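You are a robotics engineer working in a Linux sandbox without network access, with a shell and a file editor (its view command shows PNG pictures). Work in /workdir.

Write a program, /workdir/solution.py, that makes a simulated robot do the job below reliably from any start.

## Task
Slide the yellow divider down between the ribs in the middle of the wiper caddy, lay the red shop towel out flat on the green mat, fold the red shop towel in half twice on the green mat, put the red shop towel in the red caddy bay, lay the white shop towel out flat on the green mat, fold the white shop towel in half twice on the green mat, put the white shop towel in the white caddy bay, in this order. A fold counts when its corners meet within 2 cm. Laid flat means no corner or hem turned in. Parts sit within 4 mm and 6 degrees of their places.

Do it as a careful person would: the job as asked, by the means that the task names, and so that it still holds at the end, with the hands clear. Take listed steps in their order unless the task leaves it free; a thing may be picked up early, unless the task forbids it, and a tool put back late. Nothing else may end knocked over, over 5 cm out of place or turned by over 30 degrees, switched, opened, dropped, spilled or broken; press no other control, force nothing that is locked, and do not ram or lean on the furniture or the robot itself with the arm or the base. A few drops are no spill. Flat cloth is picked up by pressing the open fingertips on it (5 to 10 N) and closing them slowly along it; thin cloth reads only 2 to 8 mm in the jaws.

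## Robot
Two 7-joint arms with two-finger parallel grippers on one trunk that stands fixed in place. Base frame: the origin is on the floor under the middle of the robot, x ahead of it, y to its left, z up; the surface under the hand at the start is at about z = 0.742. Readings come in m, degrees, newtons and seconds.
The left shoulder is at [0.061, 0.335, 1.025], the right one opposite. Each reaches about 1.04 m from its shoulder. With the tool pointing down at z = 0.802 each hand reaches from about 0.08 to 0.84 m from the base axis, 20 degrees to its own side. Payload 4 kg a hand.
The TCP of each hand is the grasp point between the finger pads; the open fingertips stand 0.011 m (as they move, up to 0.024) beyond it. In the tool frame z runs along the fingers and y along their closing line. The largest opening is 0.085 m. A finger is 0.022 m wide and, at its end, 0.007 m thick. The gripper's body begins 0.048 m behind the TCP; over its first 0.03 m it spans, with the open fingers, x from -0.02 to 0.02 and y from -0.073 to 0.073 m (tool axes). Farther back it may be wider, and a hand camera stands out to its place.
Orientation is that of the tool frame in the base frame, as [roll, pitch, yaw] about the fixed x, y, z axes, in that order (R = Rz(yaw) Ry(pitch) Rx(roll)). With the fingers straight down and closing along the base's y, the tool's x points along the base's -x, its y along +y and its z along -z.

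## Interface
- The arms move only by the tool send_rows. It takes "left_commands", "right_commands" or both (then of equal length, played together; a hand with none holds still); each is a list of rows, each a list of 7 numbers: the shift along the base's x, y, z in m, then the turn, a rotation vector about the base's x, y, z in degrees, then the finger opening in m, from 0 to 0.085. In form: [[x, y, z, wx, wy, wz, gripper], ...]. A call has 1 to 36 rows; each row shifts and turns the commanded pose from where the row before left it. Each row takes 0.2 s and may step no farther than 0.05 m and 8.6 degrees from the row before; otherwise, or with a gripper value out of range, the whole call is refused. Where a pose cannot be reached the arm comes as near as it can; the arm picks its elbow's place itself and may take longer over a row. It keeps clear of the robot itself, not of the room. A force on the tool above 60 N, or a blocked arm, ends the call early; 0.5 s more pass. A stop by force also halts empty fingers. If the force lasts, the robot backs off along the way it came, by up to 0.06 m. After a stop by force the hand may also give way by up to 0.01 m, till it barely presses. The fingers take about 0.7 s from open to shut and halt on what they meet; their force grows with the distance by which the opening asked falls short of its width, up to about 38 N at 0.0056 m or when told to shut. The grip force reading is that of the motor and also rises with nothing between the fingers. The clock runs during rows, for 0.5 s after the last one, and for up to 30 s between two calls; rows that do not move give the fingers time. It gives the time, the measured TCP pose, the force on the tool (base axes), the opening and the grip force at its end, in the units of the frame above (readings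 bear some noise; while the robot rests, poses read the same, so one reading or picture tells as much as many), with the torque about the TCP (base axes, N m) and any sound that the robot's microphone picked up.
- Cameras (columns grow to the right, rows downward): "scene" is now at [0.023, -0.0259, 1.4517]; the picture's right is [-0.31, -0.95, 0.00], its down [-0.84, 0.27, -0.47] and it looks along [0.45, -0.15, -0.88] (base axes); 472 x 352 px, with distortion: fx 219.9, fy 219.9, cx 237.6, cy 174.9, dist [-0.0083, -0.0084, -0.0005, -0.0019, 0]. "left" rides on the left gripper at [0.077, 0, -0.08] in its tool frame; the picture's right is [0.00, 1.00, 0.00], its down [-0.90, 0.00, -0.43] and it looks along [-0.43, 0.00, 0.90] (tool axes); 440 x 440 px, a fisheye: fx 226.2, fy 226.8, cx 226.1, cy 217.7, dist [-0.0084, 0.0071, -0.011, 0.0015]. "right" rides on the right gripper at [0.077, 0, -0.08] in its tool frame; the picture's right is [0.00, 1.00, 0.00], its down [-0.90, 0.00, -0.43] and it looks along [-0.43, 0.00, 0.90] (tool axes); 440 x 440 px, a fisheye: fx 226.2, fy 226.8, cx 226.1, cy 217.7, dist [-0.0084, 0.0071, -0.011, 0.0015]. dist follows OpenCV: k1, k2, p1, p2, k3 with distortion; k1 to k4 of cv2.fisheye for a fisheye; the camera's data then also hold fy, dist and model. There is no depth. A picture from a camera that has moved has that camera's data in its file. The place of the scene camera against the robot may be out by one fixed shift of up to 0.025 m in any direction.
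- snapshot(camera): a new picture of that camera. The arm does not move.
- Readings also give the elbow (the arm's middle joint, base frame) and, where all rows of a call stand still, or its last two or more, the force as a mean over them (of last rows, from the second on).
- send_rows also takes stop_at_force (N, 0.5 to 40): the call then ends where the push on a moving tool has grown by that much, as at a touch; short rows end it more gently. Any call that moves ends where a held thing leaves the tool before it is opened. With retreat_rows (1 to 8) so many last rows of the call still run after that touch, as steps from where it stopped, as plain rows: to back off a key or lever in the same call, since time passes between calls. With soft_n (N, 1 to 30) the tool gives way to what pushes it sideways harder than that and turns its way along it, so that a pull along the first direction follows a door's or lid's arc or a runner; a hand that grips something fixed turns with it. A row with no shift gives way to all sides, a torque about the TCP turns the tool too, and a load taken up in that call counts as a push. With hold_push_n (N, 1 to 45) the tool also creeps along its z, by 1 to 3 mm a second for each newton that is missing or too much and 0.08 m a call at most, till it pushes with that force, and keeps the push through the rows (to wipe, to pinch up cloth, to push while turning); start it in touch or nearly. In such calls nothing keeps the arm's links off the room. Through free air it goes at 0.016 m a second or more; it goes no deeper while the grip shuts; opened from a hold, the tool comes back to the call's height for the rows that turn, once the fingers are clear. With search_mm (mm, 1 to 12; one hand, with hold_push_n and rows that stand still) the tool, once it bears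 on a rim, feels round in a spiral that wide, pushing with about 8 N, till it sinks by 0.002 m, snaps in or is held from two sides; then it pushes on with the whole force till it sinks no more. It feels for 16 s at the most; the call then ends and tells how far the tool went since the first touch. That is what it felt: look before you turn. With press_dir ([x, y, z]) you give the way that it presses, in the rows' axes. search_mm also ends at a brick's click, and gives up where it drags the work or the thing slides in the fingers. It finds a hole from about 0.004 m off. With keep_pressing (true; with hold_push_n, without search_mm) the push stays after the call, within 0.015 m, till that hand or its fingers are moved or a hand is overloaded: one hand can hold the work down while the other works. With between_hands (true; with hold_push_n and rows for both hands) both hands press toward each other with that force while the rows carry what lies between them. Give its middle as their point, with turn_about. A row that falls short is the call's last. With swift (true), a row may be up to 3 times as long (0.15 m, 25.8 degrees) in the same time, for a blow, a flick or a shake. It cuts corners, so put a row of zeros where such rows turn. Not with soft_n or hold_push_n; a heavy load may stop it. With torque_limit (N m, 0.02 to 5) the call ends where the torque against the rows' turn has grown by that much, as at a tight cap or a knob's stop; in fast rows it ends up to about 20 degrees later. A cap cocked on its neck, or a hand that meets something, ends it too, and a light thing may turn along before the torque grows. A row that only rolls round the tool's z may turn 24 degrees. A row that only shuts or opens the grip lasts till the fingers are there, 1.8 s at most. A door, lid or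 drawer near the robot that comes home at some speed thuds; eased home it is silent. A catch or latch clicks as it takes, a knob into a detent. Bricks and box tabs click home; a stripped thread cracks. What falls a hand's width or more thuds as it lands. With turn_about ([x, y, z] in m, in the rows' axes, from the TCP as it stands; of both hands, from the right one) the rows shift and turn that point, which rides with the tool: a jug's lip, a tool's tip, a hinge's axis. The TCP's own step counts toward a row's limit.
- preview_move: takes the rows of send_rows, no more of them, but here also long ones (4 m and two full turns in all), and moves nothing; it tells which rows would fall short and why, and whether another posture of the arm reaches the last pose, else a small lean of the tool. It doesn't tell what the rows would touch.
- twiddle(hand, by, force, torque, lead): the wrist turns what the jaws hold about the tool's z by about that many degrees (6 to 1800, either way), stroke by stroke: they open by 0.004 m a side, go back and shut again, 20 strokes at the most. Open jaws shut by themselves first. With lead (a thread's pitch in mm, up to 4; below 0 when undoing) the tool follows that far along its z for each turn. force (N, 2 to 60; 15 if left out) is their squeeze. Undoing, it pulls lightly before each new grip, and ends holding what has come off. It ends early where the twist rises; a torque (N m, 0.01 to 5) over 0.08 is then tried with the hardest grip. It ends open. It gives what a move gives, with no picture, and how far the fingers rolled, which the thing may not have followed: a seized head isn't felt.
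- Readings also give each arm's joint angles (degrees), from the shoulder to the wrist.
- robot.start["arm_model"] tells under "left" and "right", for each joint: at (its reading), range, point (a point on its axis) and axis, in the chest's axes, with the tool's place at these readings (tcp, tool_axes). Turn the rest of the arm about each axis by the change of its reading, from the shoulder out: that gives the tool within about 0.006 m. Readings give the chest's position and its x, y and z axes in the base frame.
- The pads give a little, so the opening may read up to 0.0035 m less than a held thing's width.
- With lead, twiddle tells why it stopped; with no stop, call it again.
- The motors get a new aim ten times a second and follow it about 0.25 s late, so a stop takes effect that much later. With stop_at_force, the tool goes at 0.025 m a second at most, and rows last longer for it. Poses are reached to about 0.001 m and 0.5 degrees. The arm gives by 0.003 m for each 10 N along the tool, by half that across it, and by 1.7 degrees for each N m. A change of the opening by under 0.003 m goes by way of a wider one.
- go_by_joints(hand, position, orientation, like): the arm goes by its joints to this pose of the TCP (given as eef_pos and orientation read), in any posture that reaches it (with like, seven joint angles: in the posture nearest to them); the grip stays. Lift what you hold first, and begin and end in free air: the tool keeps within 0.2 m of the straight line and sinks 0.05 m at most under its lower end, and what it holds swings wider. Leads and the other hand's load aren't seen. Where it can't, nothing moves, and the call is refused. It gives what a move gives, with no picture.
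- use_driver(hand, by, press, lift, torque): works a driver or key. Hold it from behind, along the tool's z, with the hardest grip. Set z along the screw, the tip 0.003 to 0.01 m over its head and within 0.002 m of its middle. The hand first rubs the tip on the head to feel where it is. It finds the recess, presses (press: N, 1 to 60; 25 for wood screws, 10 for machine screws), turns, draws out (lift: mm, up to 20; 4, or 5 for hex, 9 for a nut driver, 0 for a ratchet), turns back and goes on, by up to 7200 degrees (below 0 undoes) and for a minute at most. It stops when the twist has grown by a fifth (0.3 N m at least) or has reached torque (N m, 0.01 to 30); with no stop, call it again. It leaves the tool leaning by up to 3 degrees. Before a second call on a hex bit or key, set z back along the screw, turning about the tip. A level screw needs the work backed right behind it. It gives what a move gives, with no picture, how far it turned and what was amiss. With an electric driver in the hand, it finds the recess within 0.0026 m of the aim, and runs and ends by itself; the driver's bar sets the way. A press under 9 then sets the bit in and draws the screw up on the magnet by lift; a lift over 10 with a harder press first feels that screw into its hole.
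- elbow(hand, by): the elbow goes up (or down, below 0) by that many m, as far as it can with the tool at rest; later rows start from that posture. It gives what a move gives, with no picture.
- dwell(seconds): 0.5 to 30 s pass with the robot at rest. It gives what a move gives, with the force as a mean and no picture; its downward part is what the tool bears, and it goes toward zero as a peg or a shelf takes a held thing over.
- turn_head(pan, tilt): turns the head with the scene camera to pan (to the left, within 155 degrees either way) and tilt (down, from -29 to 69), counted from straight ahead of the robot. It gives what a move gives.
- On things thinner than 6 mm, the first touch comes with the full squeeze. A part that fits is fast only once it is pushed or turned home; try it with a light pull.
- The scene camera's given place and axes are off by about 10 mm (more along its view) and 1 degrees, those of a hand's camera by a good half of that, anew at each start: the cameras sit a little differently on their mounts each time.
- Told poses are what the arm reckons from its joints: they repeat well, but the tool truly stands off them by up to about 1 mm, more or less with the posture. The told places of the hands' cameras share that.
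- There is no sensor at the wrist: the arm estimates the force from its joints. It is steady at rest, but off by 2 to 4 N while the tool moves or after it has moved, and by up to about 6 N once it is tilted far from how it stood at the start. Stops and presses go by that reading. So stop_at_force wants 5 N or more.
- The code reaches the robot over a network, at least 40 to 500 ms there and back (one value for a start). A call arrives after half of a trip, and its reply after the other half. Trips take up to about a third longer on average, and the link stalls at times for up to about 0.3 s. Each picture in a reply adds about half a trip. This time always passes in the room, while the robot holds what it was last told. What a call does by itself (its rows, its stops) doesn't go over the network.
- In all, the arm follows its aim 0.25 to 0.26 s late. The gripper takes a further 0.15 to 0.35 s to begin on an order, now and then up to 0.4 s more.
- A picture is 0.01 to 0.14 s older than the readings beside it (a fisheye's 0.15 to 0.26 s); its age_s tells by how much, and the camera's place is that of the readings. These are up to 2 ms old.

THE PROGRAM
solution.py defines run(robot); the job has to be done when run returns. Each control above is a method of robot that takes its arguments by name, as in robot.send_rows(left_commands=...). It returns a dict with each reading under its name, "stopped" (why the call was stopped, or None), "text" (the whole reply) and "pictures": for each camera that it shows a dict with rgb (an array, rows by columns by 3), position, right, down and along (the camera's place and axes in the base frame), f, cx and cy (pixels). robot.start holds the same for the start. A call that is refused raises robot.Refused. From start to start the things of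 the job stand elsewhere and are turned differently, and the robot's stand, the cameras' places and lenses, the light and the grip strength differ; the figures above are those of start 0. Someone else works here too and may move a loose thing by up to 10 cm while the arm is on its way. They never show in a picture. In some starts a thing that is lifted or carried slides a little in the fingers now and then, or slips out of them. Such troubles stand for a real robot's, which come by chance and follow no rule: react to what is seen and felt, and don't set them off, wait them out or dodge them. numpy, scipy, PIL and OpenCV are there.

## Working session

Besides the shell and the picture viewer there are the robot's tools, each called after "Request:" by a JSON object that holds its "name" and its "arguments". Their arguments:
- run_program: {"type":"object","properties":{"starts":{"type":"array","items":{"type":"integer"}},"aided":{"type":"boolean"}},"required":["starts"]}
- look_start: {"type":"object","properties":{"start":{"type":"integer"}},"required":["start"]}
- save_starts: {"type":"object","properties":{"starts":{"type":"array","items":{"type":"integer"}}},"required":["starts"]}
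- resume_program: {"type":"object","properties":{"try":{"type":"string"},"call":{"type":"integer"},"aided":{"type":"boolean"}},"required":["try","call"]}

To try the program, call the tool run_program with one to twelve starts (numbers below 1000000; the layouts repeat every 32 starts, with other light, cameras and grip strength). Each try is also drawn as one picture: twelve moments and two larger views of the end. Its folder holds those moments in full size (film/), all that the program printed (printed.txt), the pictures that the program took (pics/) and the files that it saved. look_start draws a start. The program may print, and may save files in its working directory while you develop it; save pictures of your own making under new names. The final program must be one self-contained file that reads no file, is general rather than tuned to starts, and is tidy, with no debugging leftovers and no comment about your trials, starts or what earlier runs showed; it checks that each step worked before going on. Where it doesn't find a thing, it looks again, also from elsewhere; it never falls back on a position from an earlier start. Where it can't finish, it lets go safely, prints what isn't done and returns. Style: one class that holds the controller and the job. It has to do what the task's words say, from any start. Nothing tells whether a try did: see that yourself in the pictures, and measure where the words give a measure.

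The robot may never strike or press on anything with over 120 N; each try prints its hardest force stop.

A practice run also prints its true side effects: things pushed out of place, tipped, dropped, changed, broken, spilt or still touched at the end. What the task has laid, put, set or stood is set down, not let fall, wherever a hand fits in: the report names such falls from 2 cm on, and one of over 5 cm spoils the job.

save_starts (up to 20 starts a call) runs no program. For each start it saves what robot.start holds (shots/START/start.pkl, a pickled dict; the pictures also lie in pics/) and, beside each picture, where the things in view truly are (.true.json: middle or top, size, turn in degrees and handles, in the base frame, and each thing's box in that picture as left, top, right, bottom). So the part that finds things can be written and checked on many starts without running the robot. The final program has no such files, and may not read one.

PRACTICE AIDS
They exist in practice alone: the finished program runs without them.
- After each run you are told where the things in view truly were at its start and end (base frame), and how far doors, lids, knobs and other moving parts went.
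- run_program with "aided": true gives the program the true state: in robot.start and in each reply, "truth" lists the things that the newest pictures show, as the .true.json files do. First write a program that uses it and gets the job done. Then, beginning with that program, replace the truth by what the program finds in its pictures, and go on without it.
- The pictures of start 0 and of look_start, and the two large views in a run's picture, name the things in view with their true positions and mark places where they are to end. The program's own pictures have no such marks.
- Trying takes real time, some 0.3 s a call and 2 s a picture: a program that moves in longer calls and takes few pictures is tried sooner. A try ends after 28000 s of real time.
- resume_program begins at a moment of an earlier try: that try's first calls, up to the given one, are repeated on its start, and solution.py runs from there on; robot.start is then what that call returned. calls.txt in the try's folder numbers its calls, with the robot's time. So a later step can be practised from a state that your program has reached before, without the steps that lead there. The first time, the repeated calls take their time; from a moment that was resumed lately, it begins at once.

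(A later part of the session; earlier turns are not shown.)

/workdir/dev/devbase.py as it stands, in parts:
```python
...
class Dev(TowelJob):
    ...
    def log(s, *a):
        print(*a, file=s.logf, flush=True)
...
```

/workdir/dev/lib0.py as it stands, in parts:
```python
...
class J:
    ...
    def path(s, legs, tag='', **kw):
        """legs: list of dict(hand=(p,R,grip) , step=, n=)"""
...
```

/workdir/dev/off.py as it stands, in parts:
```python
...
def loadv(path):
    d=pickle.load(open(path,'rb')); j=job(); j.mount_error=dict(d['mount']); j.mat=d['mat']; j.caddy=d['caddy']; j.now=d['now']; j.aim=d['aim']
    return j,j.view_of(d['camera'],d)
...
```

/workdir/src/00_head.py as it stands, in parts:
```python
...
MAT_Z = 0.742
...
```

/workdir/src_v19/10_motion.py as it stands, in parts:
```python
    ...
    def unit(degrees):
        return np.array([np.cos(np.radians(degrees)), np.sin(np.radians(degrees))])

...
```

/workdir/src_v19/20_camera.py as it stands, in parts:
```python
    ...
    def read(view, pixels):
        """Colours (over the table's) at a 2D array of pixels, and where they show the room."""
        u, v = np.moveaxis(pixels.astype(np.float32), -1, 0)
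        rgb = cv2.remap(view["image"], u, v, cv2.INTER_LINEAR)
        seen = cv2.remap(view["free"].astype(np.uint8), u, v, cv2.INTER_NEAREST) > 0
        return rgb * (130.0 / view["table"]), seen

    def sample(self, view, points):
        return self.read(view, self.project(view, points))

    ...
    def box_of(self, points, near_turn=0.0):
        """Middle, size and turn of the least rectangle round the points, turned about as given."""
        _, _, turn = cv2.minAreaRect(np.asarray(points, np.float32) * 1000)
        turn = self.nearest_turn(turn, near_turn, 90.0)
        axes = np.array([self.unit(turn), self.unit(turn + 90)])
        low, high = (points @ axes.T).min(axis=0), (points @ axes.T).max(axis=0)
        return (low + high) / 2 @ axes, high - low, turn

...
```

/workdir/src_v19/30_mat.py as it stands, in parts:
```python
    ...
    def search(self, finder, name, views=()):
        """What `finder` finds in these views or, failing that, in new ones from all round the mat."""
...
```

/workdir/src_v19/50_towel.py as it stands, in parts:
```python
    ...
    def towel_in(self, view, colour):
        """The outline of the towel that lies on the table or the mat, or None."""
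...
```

```bash
cd /workdir && sed -n '/def bay/,$p' src_v16/70_fold.py; cat dev/b7.py dev/var.py dev/b4.py; cat dev/f2v.py
```

```text
    def bay(self, colour):
        return self.caddy[:2] + BAY_OFFSET * (1 if colour == "red" else -1) * self.unit(self.caddy[2])

    def stow(self, colour, outline):
        """Lifts the folded towel by its last crease and trails it over the rim into its bay."""
        middle, size, way = self.box_of(outline, self.mat[2] - 90)
        out = self.unit(way)
        edge = middle + size[0] / 2 * out + self.hem_side * STOW_ASIDE * self.unit(way + 90)
        edge += self.depth_in(outline, edge) * out
        grasp = self.touching("right", edge - (STOW_GAP / 2 - STOW_BEYOND) * out, [way - 90], STOW_GAP, tilt=STOW_TILT * out)
        self.pinch(colour, outline, {"right": grasp}, STOW_PUSH, -STOW_DRIFT * (STOW_GAP / 2 - 0.003) * out)
        start = self.tip_of(self.aim["right"])[:2]
        ahead, aside = (start - middle) @ out, (start - middle) @ self.unit(way + 90)

        def pose(at, heading, height, gap=0.0):
            return {"right": self.reach("right", [*at, TOUCH_Z + height], heading - 90, gap)}

        def at_bay(behind, *rest):
            heading = self.nearest_turn(self.caddy[2], -90.0, 90)
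            return pose(self.bay(colour) + (ahead - behind) * self.unit(heading) + aside * self.unit(heading + 90), heading, *rest)

        self.carry({**pose(start - 0.005 * out, way, 0.04), "step": 0.012},
                   {**pose(start - 0.04 * out, way, 0.11), "step": 0.02},
                   {**pose(start - 0.06 * out, way, 0.16), "step": 0.02})
        self.carry({**at_bay(0.19, 0.16), "step": 0.02}, {"rows": 2})
        self.carry({**at_bay(0.14, 0.13), "step": 0.012}, {**at_bay(0.07, 0.08), "step": 0.012},
                   {**at_bay(0.0, 0.04), "step": 0.012}, {**at_bay(-0.02, 0.012), "step": 0.008},
                   {**at_bay(-0.014, 0.006), "step": 0.008})
        self.let_go({**at_bay(-0.016, 0.006, 0.022), "rows": 5, "ramp": True}, {**at_bay(-0.016, 0.06, 0.022), "step": 0.01})
        self.look("right", self.looking_at("right", self.bay(colour), 0.22))

LIMIT = 190
def note(s, tag, cam='right'):
    s.shoot(cam); layers(s, tag)
def carry(s, *legs):
    who, up = [f.function for f in inspect.stack(0)[1:3]]
    second = who == 'halve' and up == 'fold_again'
    if who == 'shift_square' and len(legs) == 3: note(s, 'taken')
    TowelJob.carry(s, *legs)
    if second and len(legs) == 2: note(s, 'hanging')
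    if who == 'shift_square' and len(legs) == 3: note(s, 'lifted')
Dev.carry = carry
def squeeze(s, *a, **k):
    f2 = inspect.stack(0)[2].function == 'pinch_strip'
    if f2: s.shoot('left')
    TowelJob.squeeze(s, *a, **k)
    if f2: note(s, 'pinched', 'left')
Dev.squeeze = squeeze
trace('middle_line', 'on_stripe', 'hem_overlap', 'skew_of')
WHITE = []
wrap('set_skew', 'flat')
setup()
def spread_of(j):
    a = np.array(j.T(j.colour + ' shop towel')['own_corners'])
    return max(np.linalg.norm(p - q) for p, q in itertools.combinations(a, 2))
def trials(j, colour, o, k):
    for n in range(TRIALS):
        if spread_of(j) > 0.045 and not MOCK: return
        g = GRIPS[(k + n) % len(GRIPS)]; G.update(zip(('STOW_GAP', 'STOW_BEYOND', 'STOW_TILT', 'STOW_PUSH', 'STOW_ASIDE', 'STOW_DRIFT'), g)); j.log('   VAR grip', g)
        if n == TRIALS - 1 or j.robot.t > LAST: return j.stow(colour, o)
        goal = j.on_mat(np.clip(0.53 - j.mat[0], -0.08, 0.08), np.clip(-0.13 - j.mat[1], -0.09, 0.02))
        j.shift_square(colour, o, goal, j.mat[2])
        o = j.locate_towel(colour, goal, 0.22); layers(j, 'relaid')
def run(robot):
    j = Dev(robot); k = BATCH.index(which(robot)) if which(robot) in BATCH else 0; colour = j.colour = 'white' if which(robot) in WHITE else 'red'
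    picked = {name: v[(k // every) % len(v)] for name, (every, v) in VARY.items()}; G.update(picked); G.update(picked.get('SET', {})); j.log('   VAR', picked)
    try:
        j.get_bearings(); j.locate_caddy()
        o = j.spread(colour, j.locate_towel(colour))
        for step in (j.fold_once, j.fold_again):
            o = step(colour, o)
        trials(j, colour, o, k)
    except Exception:
        j.log(traceback.format_exc())
TRIALS, LAST, MOCK = 3, 280, False
GRIPS = [(0.04, 0.007, 1.5, 14, 0.0, 1.1), (0.04, 0.007, 1.5, 14, 0.02, 1.1), (0.05, 0.008, 3.0, 12, 0.01, 1.0)]
BATCH = [0,1,7,23,17,27,2,9,14,5,19,16]
WHITE = [2,9,14,5,19,16]
VARY = dict(SQUARING=(1, [0.45, 0.9]))


import random, inspect
G = globals()
LIMIT = 760
def vary(j, **choices):
    picked = {k: random.choice(v) for k, v in choices.items()}
    G.update(picked); j.log('   VAR', picked)
def layers(j, tag):
    t = j.T(j.colour + ' shop towel')
    if not t: return
    a = 1000 * np.array(t['own_corners'])
    if tag == 'flat':
        m = a.mean(axis=0); ang = np.degrees(np.arctan2(a[:, 1] - m[1], a[:, 0] - m[0]))
        j.order = list(np.argsort(ang))
        j.log('   PHASE flat', j.colour, 't', j.robot.t, 'sides', np.linalg.norm(a - np.roll(a, -1, 0), axis=1).round(), 'diag', np.round([np.linalg.norm(a[0] - a[2]), np.linalg.norm(a[1] - a[3])]), 'z', (a[:, 2] - 742).round(), 'top', t['top_z'], 'open', t['lies_open'])
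        return
    a = a[j.order]; d = sorted(np.linalg.norm(p - q) for p, q in itertools.combinations(a, 2)); m = a.mean(axis=0)
    f = lambda v: '[' + ' '.join('%3.0f' % x for x in v) + ']'
    j.log('   PHASE', tag, 'max %.0f' % (d[1] if tag == 'F1' else d[-1]), 'x', f(a[:, 0] - m[0]), 'y', f(a[:, 1] - m[1]), 'z', f(a[:, 2] - 742), 'at', f(m[:2]), 'top', t['top_z'], t['lies_open'], 'gap %.1f %.1f' % (1000 * j.gap('left'), 1000 * j.gap('right')))
def wrap(name, tag=None, after=None, **choices):
    base = getattr(Dev, name)
    def f(s, *a, **k):
        if choices: vary(s, **choices)
        if a and isinstance(a[0], str) and a[0] in ('red', 'white'): s.colour = a[0]
        s.log('   DO', name, 't', s.robot.t)
        if s.robot.t > LIMIT and name in ('hang_and_lay', 'drag', 'shake_out', 'insert_divider'): raise TimeoutError
        try: r = base(s, *a, **k)
        except RuntimeError as e:
            s.log('   TROUBLE in', name, e); raise
        if tag: layers(s, tag)
        if after: after(s)
        return r
    setattr(Dev, name, f)
def carry(s, *legs):
    who, up = [f.function for f in inspect.stack(0)[1:3]]
    second = who == 'halve' and up == 'fold_again'
    if second and len(legs) == 4: s.shoot('right'); s.shoot('left'); layers(s, 'pinched')
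    if who == 'stow' and len(legs) == 3: s.shoot('right'); layers(s, 'taken')
    TowelJob.carry(s, *legs)
    if who == 'stow': s.shoot('right'); layers(s, {3: 'lifted', 2: 'hung'}.get(len(legs), 'in'))
    if second: s.shoot('right'); layers(s, 'hanging' if len(legs) == 4 else 'laid')
Dev.carry = carry
def squeeze(s, *a, **k):
    if inspect.stack(0)[1].function == 'fold_again': s.shoot('right'); layers(s, 'peeled')
    TowelJob.squeeze(s, *a, **k)
Dev.squeeze = squeeze
Dev.unevenness = lambda s, o: s.log('   unevenness =', TowelJob.unevenness(s, o)) or TowelJob.unevenness(s, o)
trace('is_folded', 'divider_is_seated', 'slide_in', 'line_up', 'choose_hold', 'divider_between', 'pick_up_fallen')
def setup(F1={}, F2={}, ST={}):
    for n in ('hang_and_lay', 'drag', 'shake_out', 'pull_apart', 'insert_divider', 'level_divider', 'stand_up', 'locate_caddy', 'withdraw'): wrap(n)
    wrap('spread', 'flat'); wrap('fold_once', 'F1', **F1); wrap('fold_again', 'F2', **F2); wrap('stow', 'stowed', **ST)
def run(robot):
    j = Dev(robot)
    try:
        j.work()
        j.log('DONE t', j.robot.t)
    except Exception:
        j.log(traceback.format_exc())
        j.withdraw()
import sys; sys.path.insert(0,'/workdir/dev')
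from off import *
import re
ims=[];lab=[]
tag=sys.argv[2] if len(sys.argv)>2 else 'F2'
for d in sorted(glob.glob('runs/%s_*'%sys.argv[1])):
    for l in open(d+'/log.txt'):
        m=re.match(r'\[(\d+)\] shoot (\w+) look',l)
        if m: n=m
        m=re.match(r'\s+TRUTH seen (\w+)',l)
        if m: c=m.group(1)
        if 'PHASE '+tag in l:
            j,v=loadv(glob.glob(d+'/v%04d_*look*.pkl'%int(n.group(1)))[0])
            a=np.array(v['truth'][c+' shop towel']['own_corners']); m=a.mean(axis=0)[:2]-[-0.07,0.07]
            half=0.12; cell=0.24/360
            rgb,seen,pl=j.top_view(v,m,half,MAT_Z+0.005,cell)
            im=np.ascontiguousarray(np.clip(rgb[::-1,::-1]*(1.3 if c=='red' else 0.85),0,255).astype(np.uint8)); size=im.shape[0]
            def px(p): return (int(round(size-1-(p[1]-m[1]+half)/cell)),int(round(size-1-(p[0]-m[0]+half)/cell)))
            for p in a: cv2.circle(im,px(p),2,(0,0,255),-1)
            ims.append(im); lab.append(d[9:]+' '+l.split()[3])
sheet(ims,4 if len(ims)<13 else 6,size=None if len(ims)<13 else 260,labels=lab)
```

```bash
cd /workdir && cat dev/off.py | head -40; cat > dev/tc.py <<'EOF'
import sys; sys.path.insert(0,'/workdir/dev')
from off import *
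import re
from scipy.ndimage import gaussian_filter1d
def stripe(j,v,corner,deep,along):
    offs,side=np.meshgrid(np.arange(0.045,0.125,0.0005),np.arange(0.025,0.062,0.002))
    pl=corner+offs[...,None]*deep+side[...,None]*along
    rgb,_=j.sample(v,np.dstack([pl,np.full(offs.shape,MAT_Z+0.006)]))
    sh=np.log(rgb[...,0]+3.0).mean(axis=0)
    d=(gaussian_filter1d(sh,8)-gaussian_filter1d(sh,2))*(np.abs(offs[0]-0.085)<0.025)
    return offs[0,np.argmax(d)],d.max()
for b in sys.argv[1:]:
  for d in sorted(glob.glob('runs/%s_*'%b)):
    if not os.path.exists(d+'/log.txt'): continue
    for l in open(d+'/log.txt'):
        m=re.match(r'\[(\d+)\] shoot (\w+) look',l)
        if m: n=m
        m=re.match(r'\s+TRUTH seen (\w+)',l)
        if m: c=m.group(1)
        if 'PHASE F2' in l:
            j,v=loadv(glob.glob(d+'/v%04d_*look*.pkl'%int(n.group(1)))[0])
            a=np.array(v['truth'][c+' shop towel']['own_corners']); a=a[np.argsort(a[:,2])]
            o=j.towel_in(v,c)
            if o is None: print(d,'none'); continue
            mid,size,turn=j.box_of(o,0.0)
            ux,uy=j.unit(turn),j.unit(turn+90)
            near=o[np.linalg.norm(o-(mid-size[0]/2*ux+size[1]/2*uy),axis=1)<0.05]
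            corner=(near@ux).min()*ux+(near@uy).max()*uy
            sx,qx=stripe(j,v,corner,ux,-uy); sy,qy=stripe(j,v,corner,-uy,ux)
            rel=(a[:,:2]-corner)@np.array([ux,-uy]).T*1000
            print(d[5:],c[0],l.split()[3],'size',(size*1000).round(),'turn %.0f'%turn,'stripe %.0f %.0f (%.3f %.3f)'%(1000*sx-75,1000*sy-75,qx,qy),'x',rel[:,0].round().astype(int),'y',rel[:,1].round().astype(int))
EOF
sed -i '1a import os' dev/tc.py; time python3 dev/tc.py 091 095 096 097
```

```text
"""Offline access to the job class."""
import glob, pickle, sys, numpy as np, cv2
np.set_printoptions(precision=4, suppress=True, linewidth=200)
ns={}
exec(compile(''.join(open(f).read() for f in sorted(glob.glob('/workdir/src/[0-8]*.py'))),'src','exec'),ns)
globals().update({k:v for k,v in ns.items() if not k.startswith('__')})
class R: pass
def job(start=0):
    r=R(); r.start=pickle.load(open(f'/workdir/shots/{start}/start.pkl','rb')); return TowelJob(r)
def loadv(path):
    d=pickle.load(open(path,'rb')); j=job(); j.mount_error=dict(d['mount']); j.mat=d['mat']; j.caddy=d['caddy']; j.now=d['now']; j.aim=d['aim']
    return j,j.view_of(d['camera'],d)
def sheet(ims,cols,size=None,out='/workdir/pics/m.png',labels=None):
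    ims=[np.clip(i,0,255).astype(np.uint8) for i in ims]
    if size: ims=[cv2.resize(i,(size,int(size*i.shape[0]/i.shape[1])),interpolation=cv2.INTER_AREA if i.shape[1]>size else cv2.INTER_CUBIC) for i in ims]
    h=max(i.shape[0] for i in ims); w=max(i.shape[1] for i in ims)
    W=np.zeros((h*((len(ims)+cols-1)//cols),w*cols,3),np.uint8)
    for k,i in enumerate(ims):
        i=np.ascontiguousarray(i)
        if labels: cv2.putText(i,str(labels[k]),(2,12),0,0.42,(255,255,0),1,cv2.LINE_AA)
        W[h*(k//cols):h*(k//cols)+i.shape[0],w*(k%cols):w*(k%cols)+i.shape[1]]=i
    cv2.imwrite(out,W[:,:,::-1])
091_start0 r 17 size [160. 158.] turn 2 stripe -5 10 (0.017 0.023) x [ 9 17  6  0] y [12  1  3  5]
091_start1 r 20 size [160. 158.] turn 1 stripe 11 9 (0.016 0.023) x [ 9 20  8  1] y [12  0  1  6]
091_start14 w 240 size [256. 171.] turn 13 stripe 2 28 (0.068 0.053) x [159   0   6 237] y [10 39 -3 -1]
091_start15 r 21 size [155. 158.] turn 3 stripe 4 7 (0.021 0.025) x [ 0  2 17  6] y [ 2 15  1  1]
091_start23 r 18 size [157. 160.] turn -0 stripe 19 9 (0.018 0.024) x [6 9 0 2] y [17  0  0 11]Traceback (most recent call last):
  File "/workdir/dev/tc.py", line 29, in <module>
    corner=(near@ux).min()*ux+(near@uy).max()*uy
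           ~~~~~~~~~~~~~^^
    return umr_minimum(a, axis, None, out, keepdims, initial, where)
ValueError: zero-size array to reduction operation minimum which has no identity

real	0m1.224s
user	0m1.223s
sys	0m0.184s
```

```bash
cd /workdir && python3 - <<'EOF'
s=open('dev/tc.py').read()
s=s.replace("; a=a[np.argsort(a[:,2])]","\n            xs,ys=[np.array(re.search(k+r' \\[(.*?)\\]',l).group(1).split(),float) for k in 'xy']; a=a.mean(axis=0)[:2]+np.c_[xs,ys]/1000")
s=s.replace("<0.05]\n","<0.06]\n            if not len(near) or int(l.split()[3])>100: continue\n")
open('dev/tc.py','w').write(s)
EOF
python3 dev/tc.py 091 092 093 094 095 096 097
```

```text
091_start0 r 17 size [160. 158.] turn 2 stripe -5 10 (0.017 0.023) x [ 9 16  6  0] y [12  2  3  5]
091_start1 r 20 size [160. 158.] turn 1 stripe 11 9 (0.016 0.023) x [10 20  8  2] y [12  0  1  6]
091_start15 r 21 size [155. 158.] turn 3 stripe 4 7 (0.021 0.025) x [ 2 17  7  0] y [15  1  1  3]
091_start23 r 18 size [157. 160.] turn -0 stripe 19 9 (0.018 0.024) x [6 9 0 2] y [17  0  0 11]
091_start5 w 20 size [170. 154.] turn -1 stripe 20 2 (0.092 0.103) x [ 0  3 18 19] y [11  6  2  6]
091_start7 r 17 size [157. 159.] turn 2 stripe 6 8 (0.022 0.025) x [ 3 14 15  1] y [13  1  1  3]
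092_start1 r 18 size [161. 157.] turn -1 stripe 8 8 (0.018 0.027) x [11 19  5  1] y [14  0  4  4]
094_start1 r 39 size [165. 169.] turn -1 stripe 1 28 (0.029 0.026) x [14 24 10  0] y [21  2 32 34]
094_start10 r 66 size [201. 168.] turn 0 stripe 7 32 (0.011 0.031) x [60 58 19  0] y [10  2 28 31]
094_start13 w 31 size [171. 162.] turn 5 stripe 22 8 (0.087 0.071) x [-1  8 25 21] y [18  5  1 14]
094_start17 r 54 size [192. 168.] turn -2 stripe 7 32 (0.010 0.030) x [47 44 14  0] y [ 8  1 32 31]
094_start2 w 26 size [166. 158.] turn 0 stripe 20 8 (0.088 0.025) x [-4  9 14 20] y [21  1 18 12]
094_start3 w 79 size [208. 162.] turn -1 stripe -15 4 (0.079 0.070) x [-4 27 70 58] y [26  2 -3  5]
094_start5 w 26 size [174. 154.] turn 7 stripe 25 1 (0.081 0.116) x [-2 13 23 24] y [6 4 1 5]
094_start7 r 23 size [170. 156.] turn -0 stripe 4 5 (0.022 0.026) x [19 23 13  0] y [11  3  1  1]
094_start9 w 52 size [189. 161.] turn -1 stripe 11 -0 (0.005 0.086) x [ 0 32 42 38] y [30 -1 -1  2]
095_start0 r 14 size [156. 159.] turn 2 stripe 31 8 (0.022 0.024) x [3 9 8 1] y [14  5  1  4]
095_start1 r 31 size [158. 162.] turn 1 stripe 22 3 (0.018 0.026) x [30 16  0 13] y [23  8 16  1]
095_start13 w 69 size [188. 172.] turn 0 stripe 32 21 (0.069 0.057) x [-3 45 50 31] y [44  3  0 25]
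095_start14 w 29 size [165. 154.] turn 3 stripe 25 -0 (0.065 0.104) x [-2  7 15 27] y [7 0 0 2]
095_start16 w 20 size [167. 154.] turn 2 stripe 16 -0 (0.086 0.087) x [-1  6 18 16] y [7 5 0 3]
095_start17 r 18 size [155. 158.] turn 3 stripe 6 7 (0.020 0.023) x [ 3 17  7  1] y [15  3  1  1]
095_start2 w 48 size [170. 163.] turn 3 stripe 21 9 (0.092 0.097) x [-3  0 32 19] y [25 35 -1 12]
095_start3 w 23 size [166. 155.] turn 4 stripe 22 0 (0.086 0.104) x [-2  7 17 20] y [ 4 -1 -1  1]
095_start5 w 30 size [174. 155.] turn 0 stripe 23 -0 (0.091 0.107) x [-3  1 26 23] y [10  4  0  2]
095_start7 r 17 size [160. 161.] turn -6 stripe 8 5 (0.018 0.029) x [ 9 16  4  1] y [11  7  1  1]
095_start9 w 84 size [191. 182.] turn 0 stripe 30 21 (0.088 0.114) x [-1 66 75 32] y [25  7 -9 21]
096_start0 r 20 size [158. 158.] turn -1 stripe 5 12 (0.018 0.022) x [ 9 21 10  1] y [12  6  0  7]
096_start1 r 16 size [153. 158.] turn 1 stripe 11 8 (0.021 0.019) x [ 0  4 12 11] y [12  6  2  1]
096_start14 w 16 size [163. 152.] turn 3 stripe 12 -0 (0.096 0.084) x [-1  2 12 12] y [10 11  0  4]
096_start15 r 29 size [153. 158.] turn 1 stripe 5 10 (0.021 0.023) x [ 1 13 27  3] y [13  2 18  4]
096_start16 w 21 size [168. 156.] turn 2 stripe 18 1 (0.086 0.090) x [-2  8 17 16] y [9 4 2 4]
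096_start17 r 20 size [154. 157.] turn 0 stripe 8 6 (0.025 0.025) x [-1 16  5  3] y [16  6  2  2]
096_start2 w 24 size [159. 158.] turn 2 stripe 23 -1 (0.104 0.115) x [ 3  0  2 24] y [13  1 11  1]
096_start23 r 14 size [161. 154.] turn 0 stripe -12 5 (0.015 0.025) x [ 9 13  5 -1] y [7 1 0 0]
096_start5 w 28 size [165. 158.] turn 2 stripe 16 9 (0.086 0.053) x [-1  8 25 13] y [ 9  0  1 17]
096_start7 r 12 size [158. 161.] turn 0 stripe 5 6 (0.019 0.024) x [10 10  6  3] y [12  7  3  3]
097_start0 r 19 size [157. 161.] turn -3 stripe 7 7 (0.020 0.026) x [1 9 6 1] y [18  1  7  5]
097_start1 r 12 size [154. 158.] turn 7 stripe 4 10 (0.024 0.025) x [6 9 8 3] y [11  1 13  5]
097_start16 w 21 size [165. 159.] turn 1 stripe 21 4 (0.083 0.091) x [-3  3 13 18] y [12  4  1  9]
097_start17 r 28 size [161. 155.] turn -1 stripe 6 5 (0.016 0.026) x [11 15 22  1] y [10  2 19  1]
097_start2 w 22 size [159. 154.] turn 1 stripe 20 -1 (0.100 0.102) x [-2  6  8 20] y [ 8  3 15  3]
097_start23 r 19 size [158. 158.] turn 3 stripe 6 10 (0.021 0.021) x [ 8 11 19  0] y [10  2  0  3]
097_start27 r 32 size [159. 157.] turn -2 stripe 12 7 (0.022 0.024) x [ 2  1 28  7] y [17  3 20  3]
097_start5 w 22 size [164. 164.] turn -0 stripe 15 13 (0.083 0.093) x [ 2 -1 18 13] y [17  2  2 18]
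097_start7 r 66 size [200. 163.] turn -2 stripe 9 30 (0.011 0.030) x [59 50  2  0] y [ 2  2 30 31]
097_start9 w 24 size [166. 155.] turn 1 stripe 16 1 (0.094 0.097) x [-1 21 15 17] y [10 18  0  4]
```

```bash
cd /workdir; for d in runs/091_* runs/092_* runs/094_* runs/095_*; do echo $d; grep -h 'PHASE F2\|PHASE taken\|PHASE lifted\|PHASE hung\|PHASE in\|PHASE stowed\|PHASE relaid\|VAR grip' $d/log.txt | cut -c1-170; done 2>/dev/null | head -90; cat src/10_motion.py | sed -n 1,184p
```

```text
runs/091_start0
   PHASE F2 max 17 x [  1   8  -2  -8] y [ -7   4   2   0] z [  1   1   1   2] at [452 -10] top 0.772 0.28 gap 85.1 85.1
   PHASE taken max 16 x [  1   8  -2  -7] y [ -6   4   2  -1] z [  1   1   1   2] at [453 -10] top 0.788 0.24 gap 85.1 2.4
   PHASE lifted max 66 x [ 19   1   8 -28] y [-16  -8   4  20] z [ 26  28  28  55] at [469 -58] top 0.927 0.09 gap 85.1 2.4
   PHASE hung max 68 x [ 19   0   9 -28] y [-16 -14   8  22] z [ 25  28  27  54] at [565 -324] top 0.927 0.1 gap 85.1 2.4
   PHASE in max 46 x [ 11   6  13 -29] y [  0   5   7 -12] z [  3   3   5   3] at [562 -408] top 0.801 0.25 gap 85.1 2.4
   PHASE stowed max 45 x [ 10   6  12 -28] y [ -0   5   7 -11] z [  3   3   6   3] at [562 -407] top 0.785 0.28 gap 85.1 85.1
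runs/091_start1
   PHASE F2 max 20 x [ -0  10  -2  -8] y [ -7   5   4  -1] z [  1   1   1   2] at [454 -11] top 0.782 0.28 gap 85.1 84.8
   PHASE taken max 20 x [  0  10  -2  -8] y [ -6   6   4  -3] z [  1   1   1   2] at [454  -9] top 0.776 0.25 gap 85.1 2.3
   PHASE lifted max 34 x [  0  11   0 -11] y [-13  -5   4  15] z [ 30  30  29  45] at [459 -80] top 0.923 0.09 gap 85.1 2.3
   PHASE hung max 37 x [  2  10   0 -12] y [-15  -3   1  16] z [ 29  29  28  44] at [556 -292] top 0.922 0.09 gap 85.1 2.3
   PHASE in max 22 x [  0   8   2 -10] y [  2   3   5  -9] z [  3   3   3   3] at [544 -360] top 0.775 0.25 gap 85.1 2.3
   PHASE stowed max 22 x [  0   8   2 -10] y [  2   3   5  -9] z [  3   3   3   3] at [544 -360] top 0.774 0.26 gap 85.1 84.8
runs/091_start14
   PHASE F2 max 240 x [-96  56 130 -92] y [ -7  14  42 -50] z [  3   1   3   2] at [536  17] top 0.776 0.36 gap 85.3 85.3
runs/091_start15
   PHASE F2 max 21 x [ -4  10   0  -6] y [-10   4   4   2] z [  1   1   1   1] at [453 -12] top 0.771 0.26 gap 84.8 85.3
   PHASE taken max 21 x [ -4  10   0  -6] y [-10   5   3   2] z [  1   1   1   1] at [452 -15] top 0.789 0.23 gap 84.8 2.4
   PHASE lifted max 38 x [ -8  -2  14  -3] y [-24   8   8   8] z [ 33  29  29  36] at [469 -78] top 0.928 0.09 gap 84.8 2.4
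   PHASE hung max 38 x [ -9  -2  15  -3] y [-22   6   7  10] z [ 33  29  28  35] at [610 -333] top 0.928 0.08 gap 84.8 2.4
   PHASE in max 30 x [-10  -2  17  -5] y [ -6  -3   6   2] z [  3   4   4   4] at [605 -410] top 0.794 0.23 gap 84.8 2.4
   PHASE stowed max 29 x [-10  -2  17  -5] y [ -5  -2   6   2] z [  3   4   4   4] at [606 -409] top 0.774 0.27 gap 84.8 85.3
runs/091_start18
runs/091_start2
runs/091_start21
runs/091_start23
   PHASE F2 max 18 x [  2   5  -4  -2] y [-10   7   7  -4] z [  1   1   1   4] at [456 -15] top 0.777 0.28 gap 85.3 85.3
   PHASE taken max 16 x [  2   4  -4  -2] y [ -8   8   7  -6] z [  1   1   1   4] at [456 -10] top 0.78 0.25 gap 85.3 2.0
   PHASE lifted max 48 x [ 14  -4 -14   3] y [-23  -5   7  21] z [ 38  36  44  53] at [443 -87] top 0.922 0.11 gap 85.3 2.0
   PHASE hung max 38 x [ 10   2 -12   2] y [-12 -10   2  22] z [ 37  36  43  52] at [538 -404] top 0.922 0.11 gap 85.3 2.0
   PHASE in max 21 x [  4  -4 -10  10] y [  0   6   0  -6] z [  3   3   3   6] at [522 -472] top 0.782 0.26 gap 85.3 2.0
   PHASE stowed max 21 x [  4  -5 -10  10] y [  0   4   0  -6] z [  3   3   3   6] at [521 -472] top 0.781 0.27 gap 85.3 85.3
runs/091_start3
   PHASE F2 max 130 x [-74  54  14   7] y [-24   1  11  11] z [  1   1   2   3] at [499  -9] top 0.765 0.34 gap 85.3 85.3
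runs/091_start5
   PHASE F2 max 20 x [-10  -7   8   9] y [ -4  -0   4  -0] z [  6   6   5   6] at [457 -10] top 0.761 0.28 gap 85.3 84.7
   PHASE taken max 19 x [-10  -6   6   8] y [  0   4   2  -6] z [  5   5   5   5] at [450 -12] top 0.773 0.23 gap 85.3 2.4
   PHASE lifted max 59 x [ -3   7  -5   1] y [-26 -14  16  24] z [ 35  33  57  67] at [444 -64] top 0.932 0.09 gap 85.3 2.4
   PHASE hung max 52 x [ -2   8  -6   1] y [-21 -15  14  21] z [ 35  33  56  65] at [384 -231] top 0.931 0.08 gap 85.3 2.4
   PHASE in max 21 x [ -3   2  -2   4] y [  8  10  -6 -12] z [  8   8   6   6] at [378 -324] top 0.778 0.24 gap 85.3 2.4
   PHASE stowed max 21 x [ -3   2  -2   4] y [  8  10  -6 -12] z [  8   8   5   6] at [378 -322] top 0.765 0.27 gap 85.3 85.3
runs/091_start7
   PHASE F2 max 17 x [ -5   6   7  -7] y [ -8   4   4   2] z [  1   1   2   3] at [458 -12] top 0.77 0.27 gap 85.1 85.1
   PHASE taken max 19 x [ -5   7   8 -10] y [ -7   5   4  -1] z [  1   1   2   2] at [458  -6] top 0.786 0.24 gap 85.1 1.9
   PHASE lifted max 47 x [-14  12  19 -18] y [-15  -2  14   3] z [ 28   1  12  28] at [473 -63] top 0.917 0.08 gap 85.1 1.9
   PHASE hung max 51 x [-15  15  21 -21] y [-20   7  12   1] z [ 26   1   9  26] at [665 -267] top 0.916 0.08 gap 85.1 1.9
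   PHASE in max 54 x [-10  18  18 -26] y [-14  15  11 -12] z [  3  22  13   3] at [654 -342] top 0.791 0.28 gap 85.1 1.9
   PHASE stowed max 54 x [-10  18  18 -26] y [-14  15  11 -12] z [  3  21  13   3] at [654 -342] top 0.787 0.29 gap 85.1 84.7
runs/091_start9
   PHASE F2 max 190 x [-100  68  86 -54] y [-10  -2  23 -10] z [  1   1   1   1] at [546   0] top 0.775 0.36 gap 85.2 85.2
runs/092_start1
   PHASE F2 max 18 x [  2  10  -4  -8] y [ -8   6   2   2] z [  1   1   1   1] at [498   0] top 0.771 0.26 gap 84.8 85.1
   PHASE taken max 21 x [  2  10  -4  -9] y [ -9   7   3  -2] z [  1   1   1   1] at [497   2] top 0.775 0.24 gap 84.8 2.3
   PHASE in max 37 x [ 16   8  -6 -18] y [  5   5   2 -12] z [  3   3   3   3] at [542 -364] top 0.788 0.24 gap 84.8 2.3
   PHASE stowed max 37 x [ 15   8  -6 -18] y [  4   5   2 -12] z [  3   3   3   3] at [542 -363] top 0.777 0.27 gap 84.8 85.1
runs/094_start0
runs/094_start1
   PHASE F2 max 39 x [  2  12  -2 -12] y [  1  20 -10 -12] z [  1   1   1   1] at [468 -33] top 0.784 0.27 gap 85.1 85.1
   VAR grip (0.04, 0.007, 5.0, 14, 0.012, 1.0)
   PHASE taken max 53 x [  4  16  -2 -18] y [  4  22  -8 -19] z [  2   1   1   1] at [468 -27] top 0.784 0.26 gap 85.1 2.3
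   PHASE relaid max 102 x [ 16  19  -0 -34] y [ 20  34  -0 -53] z [  2   1   1   1] at [451 -83] top 0.779 0.28 gap 85.1 84.8
runs/094_start10
   PHASE F2 max 66 x [ 26  24 -15 -34] y [  8  16 -10 -14] z [  2   4   1   1] at [474 -12] top 0.767 0.28 gap 85.2 84.7
runs/094_start13
   PHASE F2 max 31 x [-13  -5  11   8] y [-10   4  10  -4] z [  4   3   2   4] at [443 -24] top 0.765 0.27 gap 84.8 85.3
   VAR grip (0.04, 0.007, 5.0, 14, 0.012, 1.0)
   PHASE taken max 30 x [-14  -5  11   7] y [ -8   6   9  -7] z [  5   3   2   3] at [445 -15] top 0.763 0.27 gap 84.8 1.9
   PHASE relaid max 59 x [-37  20  21  -3] y [ -8  10   6  -8] z [  2   1   2   3] at [478 -56] top 0.787 0.26 gap 84.8 85.3
runs/094_start14
runs/094_start15
   PHASE F2 max 200 x [-75 102  68 -96] y [-26   4  47 -25] z [  1   1   1   1] at [527   4] top 0.777 0.38 gap 85.3 85.3
runs/094_start17
   PHASE F2 max 54 x [ 21  19 -13 -27] y [  9  16 -13 -12] z [  3   5   1   1] at [473  -8] top 0.769 0.29 gap 85.1 84.7
runs/094_start2
   PHASE F2 max 26 x [-14  -2   4  10] y [ -8  12  -5   1] z [  1   3   6   5] at [450 -19] top 0.777 0.26 gap 84.8 85.1
   VAR grip (0.04, 0.007, 5.0, 14, 0.012, 1.0)
   PHASE taken max 24 x [-14   0   4   9] y [ -6  12  -4  -2] z [  1   4   6   6] at [455 -12] top 0.768 0.25 gap 84.8 2.3
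   PHASE relaid max 31 x [-14  -0   6   8] y [ -7  21  -9  -6] z [  1   3   7   9] at [450 -71] top 0.762 0.28 gap 84.8 85.1
   VAR grip (0.07, 0.008, 3.0, 14, 0.012, 1.0)
   PHASE taken max 34 x [-13   0   4   9] y [ -6  24 -10  -8] z [  1   3   9   9] at [444 -76] top 0.777 0.23 gap 84.8 3.6
   PHASE relaid max 32 x [-16  -8   8  15] y [ -2  17  -9  -5] z [  1   4  11   9] at [444 -89] top 0.766 0.28 gap 84.8 85.1
   VAR grip (0.05, 0.008, 8.0, 10, 0.012, 1.0)
   PHASE taken max 39 x [-16  -6   8  15] y [  0  20  -8 -12] z [  2   4  11   9] at [445 -70] top 0.773 0.27 gap 84.8 2.3
   PHASE relaid max 44 x [-24  -0  10  16] y [ -2  24  -4 -18] z [  4   6  10   8] at [456 -66] top 0.776 0.29 gap 84.8 85.1
   VAR grip (0.04, 0.007, 1.5, 14, 0.025, 1.1)
   PHASE taken max 56 x [-24   0  10  14] y [  2  27  -2 -27] z [  5   5  11   7] at [454 -67] top 0.774 0.27 gap 84.8 2.0
   PHASE relaid max 78 x [-25  -0  10  16] y [  4  34   5 -42] z [ 12   2  12   8] at [453 -87] top 0.775 0.29 gap 84.8 85.1
runs/094_start3
   PHASE F2 max 79 x [-42 -11  32  20] y [-18   6  10   2] z [  2   1   4   6] at [462 -18] top 0.769 0.31 gap 85.3 85.3
    # ------------------------------------------------------------------ poses

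    @staticmethod
    def rotation(pose):
        lean = Rotation.from_rotvec([-pose[5], pose[4], 0.0], degrees=True)
        return lean * Rotation.from_euler("z", pose[3], degrees=True) * POINTING_DOWN

    @staticmethod
    def unit(degrees):
        return np.array([np.cos(np.radians(degrees)), np.sin(np.radians(degrees))])

    @staticmethod
    def bearing(vector):
        return float(np.degrees(np.arctan2(vector[1], vector[0])))

    @staticmethod
    def nearest_turn(angle, to, period=360.0):
        return angle + period * np.round((to - angle) / period)

    @staticmethod
    def altered(pose, by=(0.0, 0.0, 0.0), z=None, gap=None):
        pose = np.array(pose, float)
        pose[:len(by)] += by
        if z is not None:
            pose[2] = z
        if gap is not None:
            pose[6] = gap
        return pose

    def pose_of(self, at, rotation, near_yaw, gap):
        up = -rotation.apply([0.0, 0.0, 1.0])
        lean = np.degrees(np.arccos(np.clip(up[2], -1, 1))) * up[:2] / (np.hypot(*up[:2]) + 1e-12)
        pose = np.r_[at, 0.0, lean, gap]
        yaw = (self.rotation(pose).inv() * rotation).as_rotvec(degrees=True)[2]
        pose[3] = self.nearest_turn(-yaw, near_yaw)
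        return pose

    def measured(self, hand, near_yaw=None, gap=None):
        rotation = Rotation.from_euler("xyz", self.now[hand + "_orientation"], degrees=True)
        if near_yaw is None:
            near_yaw, gap = self.aim[hand][3], self.aim[hand][6]
        return self.pose_of(self.now[hand + "_eef_pos"], rotation, near_yaw, gap)

    @staticmethod
    def tipping(axis):
        """The least rotation that takes the vertical onto the line of this axis."""
        hinge = np.cross([0.0, 0.0, np.sign(axis[2])], axis)
        return Rotation.from_rotvec(hinge / np.sinc(np.arccos(min(abs(axis[2]), 1.0)) / np.pi))

    def turned(self, pose, turn, about):
        return self.pose_of(about + turn.apply(pose[:3] - about), turn * self.rotation(pose), pose[3], pose[6])

    def backed_off(self, pose, distance):
        return self.altered(pose, by=self.rotation(pose).apply([0.0, 0.0, -distance]))

    def shortfall(self, hand, pose):
        """The shift that brings the wrist of this pose into the range that the arm serves."""
        arm = pose[:3] - self.rotation(pose).apply([0.0, 0.0, WRIST_TO_TCP]) - SHOULDER * [1.0, SIDE[hand], 1.0]
        length = np.linalg.norm(arm)
        return arm * (np.clip(length, *WRIST_RANGE) / length - 1.0)

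    def overreach(self, hand, pose):
        return np.linalg.norm(self.shortfall(hand, pose))

    def within_reach(self, hand, pose):
        shift = self.shortfall(hand, pose)
        return self.altered(pose, by=shift * max(1.0 - 0.006 / (np.linalg.norm(shift) + 1e-9), 0.0))

    def reach(self, hand, at, yaw, gap, lean=(0.0, 0.0), pivot=FINGERTIP):
        """An upright hand at `at`, leaned as far as it takes about a point `pivot` below its TCP."""
        inward = SHOULDER[:2] * [1.0, SIDE[hand]] - np.asarray(at[:2])
        inward /= np.linalg.norm(inward)
        poses = []
        for more in sorted(range(-20, 46), key=abs):
            pose = np.r_[at, yaw, lean + more * inward, gap]
            pose[:3] -= self.rotation(pose).apply([0.0, 0.0, pivot]) + [0.0, 0.0, pivot]
            if not self.overreach(hand, pose):
                return pose
            poses.append(pose)
        return min(poses, key=lambda pose: self.overreach(hand, pose))

    def gap(self, hand):
        return self.now[hand + "_finger_gap"]

    def force(self, hand):
        return np.array(self.now[hand + "_wrist_force"])

    # ------------------------------------------------------------------ moving

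    def plan(self, legs):
        """Cuts legs into rows of poses. A leg holds a pose for each hand that moves, and may hold
        `step` (m a row), `rows` (the least number) and `ramp` (the opening changes gradually)."""
        hands = [hand for hand in HANDS if any(hand in leg for leg in legs)]
        tracks = {hand: [self.aim[hand]] for hand in hands}
        for leg in legs:
            ends = {hand: (tracks[hand][-1], leg.get(hand, tracks[hand][-1])) for hand in hands}
            count = leg.get("rows", 1)
            for start, end in ends.values():
                turn = abs(end[3] - start[3]) + np.linalg.norm(end[4:6] - start[4:6])
                count = max(count, np.linalg.norm(end[:3] - start[:3]) / leg.get("step", 0.042),
                            turn / 8.2)
            count = int(np.ceil(count))
            for hand, (start, end) in ends.items():
                for pose in np.linspace(start, end, count + 1)[1:]:
                    pose = self.within_reach(hand, pose) if hand in leg else pose
                    tracks[hand].append(pose if leg.get("ramp") else self.altered(pose, gap=end[6]))
        return tracks

    def rows_of(self, track):
        return [[*map(float, end[:3] - start[:3]),
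                 *map(float, (self.rotation(end) * self.rotation(start).inv()).as_rotvec(degrees=True)),
                 float(np.clip(end[6], 0.0, OPEN))] for start, end in zip(track, track[1:])]

    def attempt(self, *legs, **options):
        """Plays the legs, and tells whether they were played to their end."""
        tracks = self.plan(legs)
        for first in range(0, len(next(iter(tracks.values()))) - 1, 36):
            parts = {hand: track[first:first + 37] for hand, track in tracks.items()}
            rows = {hand + "_commands": self.rows_of(part) for hand, part in parts.items()}
            self.now = self.robot.send_rows(**rows, **options)
            cut = bool(self.now["stopped"]) or "out of reach" in self.now["text"]
            for hand, part in parts.items():
                self.follow(hand, part, cut, "hold_push_n" in options)
            if cut:
                return False
        return True

    def follow(self, hand, track, cut, pushed):
        """Keeps the aim in step with the robot's own commanded pose."""
        if cut:
            here = np.array(self.now[hand + "_eef_pos"])
            rotation = Rotation.from_euler("xyz", self.now[hand + "_orientation"], degrees=True)
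            reached = min(track, key=lambda pose: np.linalg.norm(pose[:3] - here)
                          + 0.1 * (self.rotation(pose) * rotation.inv()).magnitude())
            self.aim[hand] = self.measured(hand, reached[3], reached[6])
            return
        self.aim[hand] = track[-1].copy()
        actual = self.measured(hand)
        if pushed:
            self.aim[hand][2] = actual[2] - 0.0008 * self.force(hand)[2]
        elif np.linalg.norm(self.force(hand)) < 3.5:
            if np.linalg.norm(actual[:3] - self.aim[hand][:3]) > 0.002:
                self.aim[hand][:3] = actual[:3]
            if np.linalg.norm(actual[3:6] - self.aim[hand][3:6]) > 0.8:
                self.aim[hand][3:6] = actual[3:6]

    def move(self, *legs, **options):
        if not self.attempt(*legs, **options):
            raise RuntimeError(self.now["stopped"] or "a pose was out of reach")

    def parking(self, hand):
        """A pose out of the other arm's way."""
        return self.reach(hand, [0.45, 0.55 * SIDE[hand], MAT_Z + 0.27], 90.0 * SIDE[hand], OPEN)

    def unwind(self, hand):
        """Parks the hand by way of its joints, which brings the arm into its roomiest posture."""
        pose = self.parking(hand)
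        orientation = self.rotation(pose).as_euler("xyz", degrees=True)
        try:
            self.now = self.robot.go_by_joints(hand=hand, position=pose[:3].tolist(),
                                               orientation=orientation.tolist(), like=PARKED_JOINTS)
        except self.robot.Refused:
            return
        self.aim[hand] = self.measured(hand, pose[3], self.aim[hand][6])

    def fly(self, settle=0, **goals):
        """Takes empty hands to their goals, rising clear of the things on the table first."""
        for last in (False, True):
            low = [hand for hand in goals if self.aim[hand][2] < TRAVEL_Z - 0.01]
            legs = [{hand: self.altered(self.aim[hand], z=TRAVEL_Z) for hand in low}] if low else []
            legs.append({hand: self.altered(goal, z=max(goal[2], TRAVEL_Z)) for hand, goal in goals.items()})
            if any(goal[2] < TRAVEL_Z for goal in goals.values()):
                legs.append({**goals, "step": 0.03})
            if settle:
                legs.append({**goals, "rows": settle})
            if self.attempt(*legs):
                return
            if last or self.now["stopped"]:
                raise RuntimeError(self.now["stopped"] or "a pose was out of reach")
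            self.attempt({hand: self.altered(self.aim[hand], z=max(self.aim[hand][2], TRAVEL_Z + 0.08))
                          for hand in goals})
            for hand in goals:
                self.unwind(hand)
```

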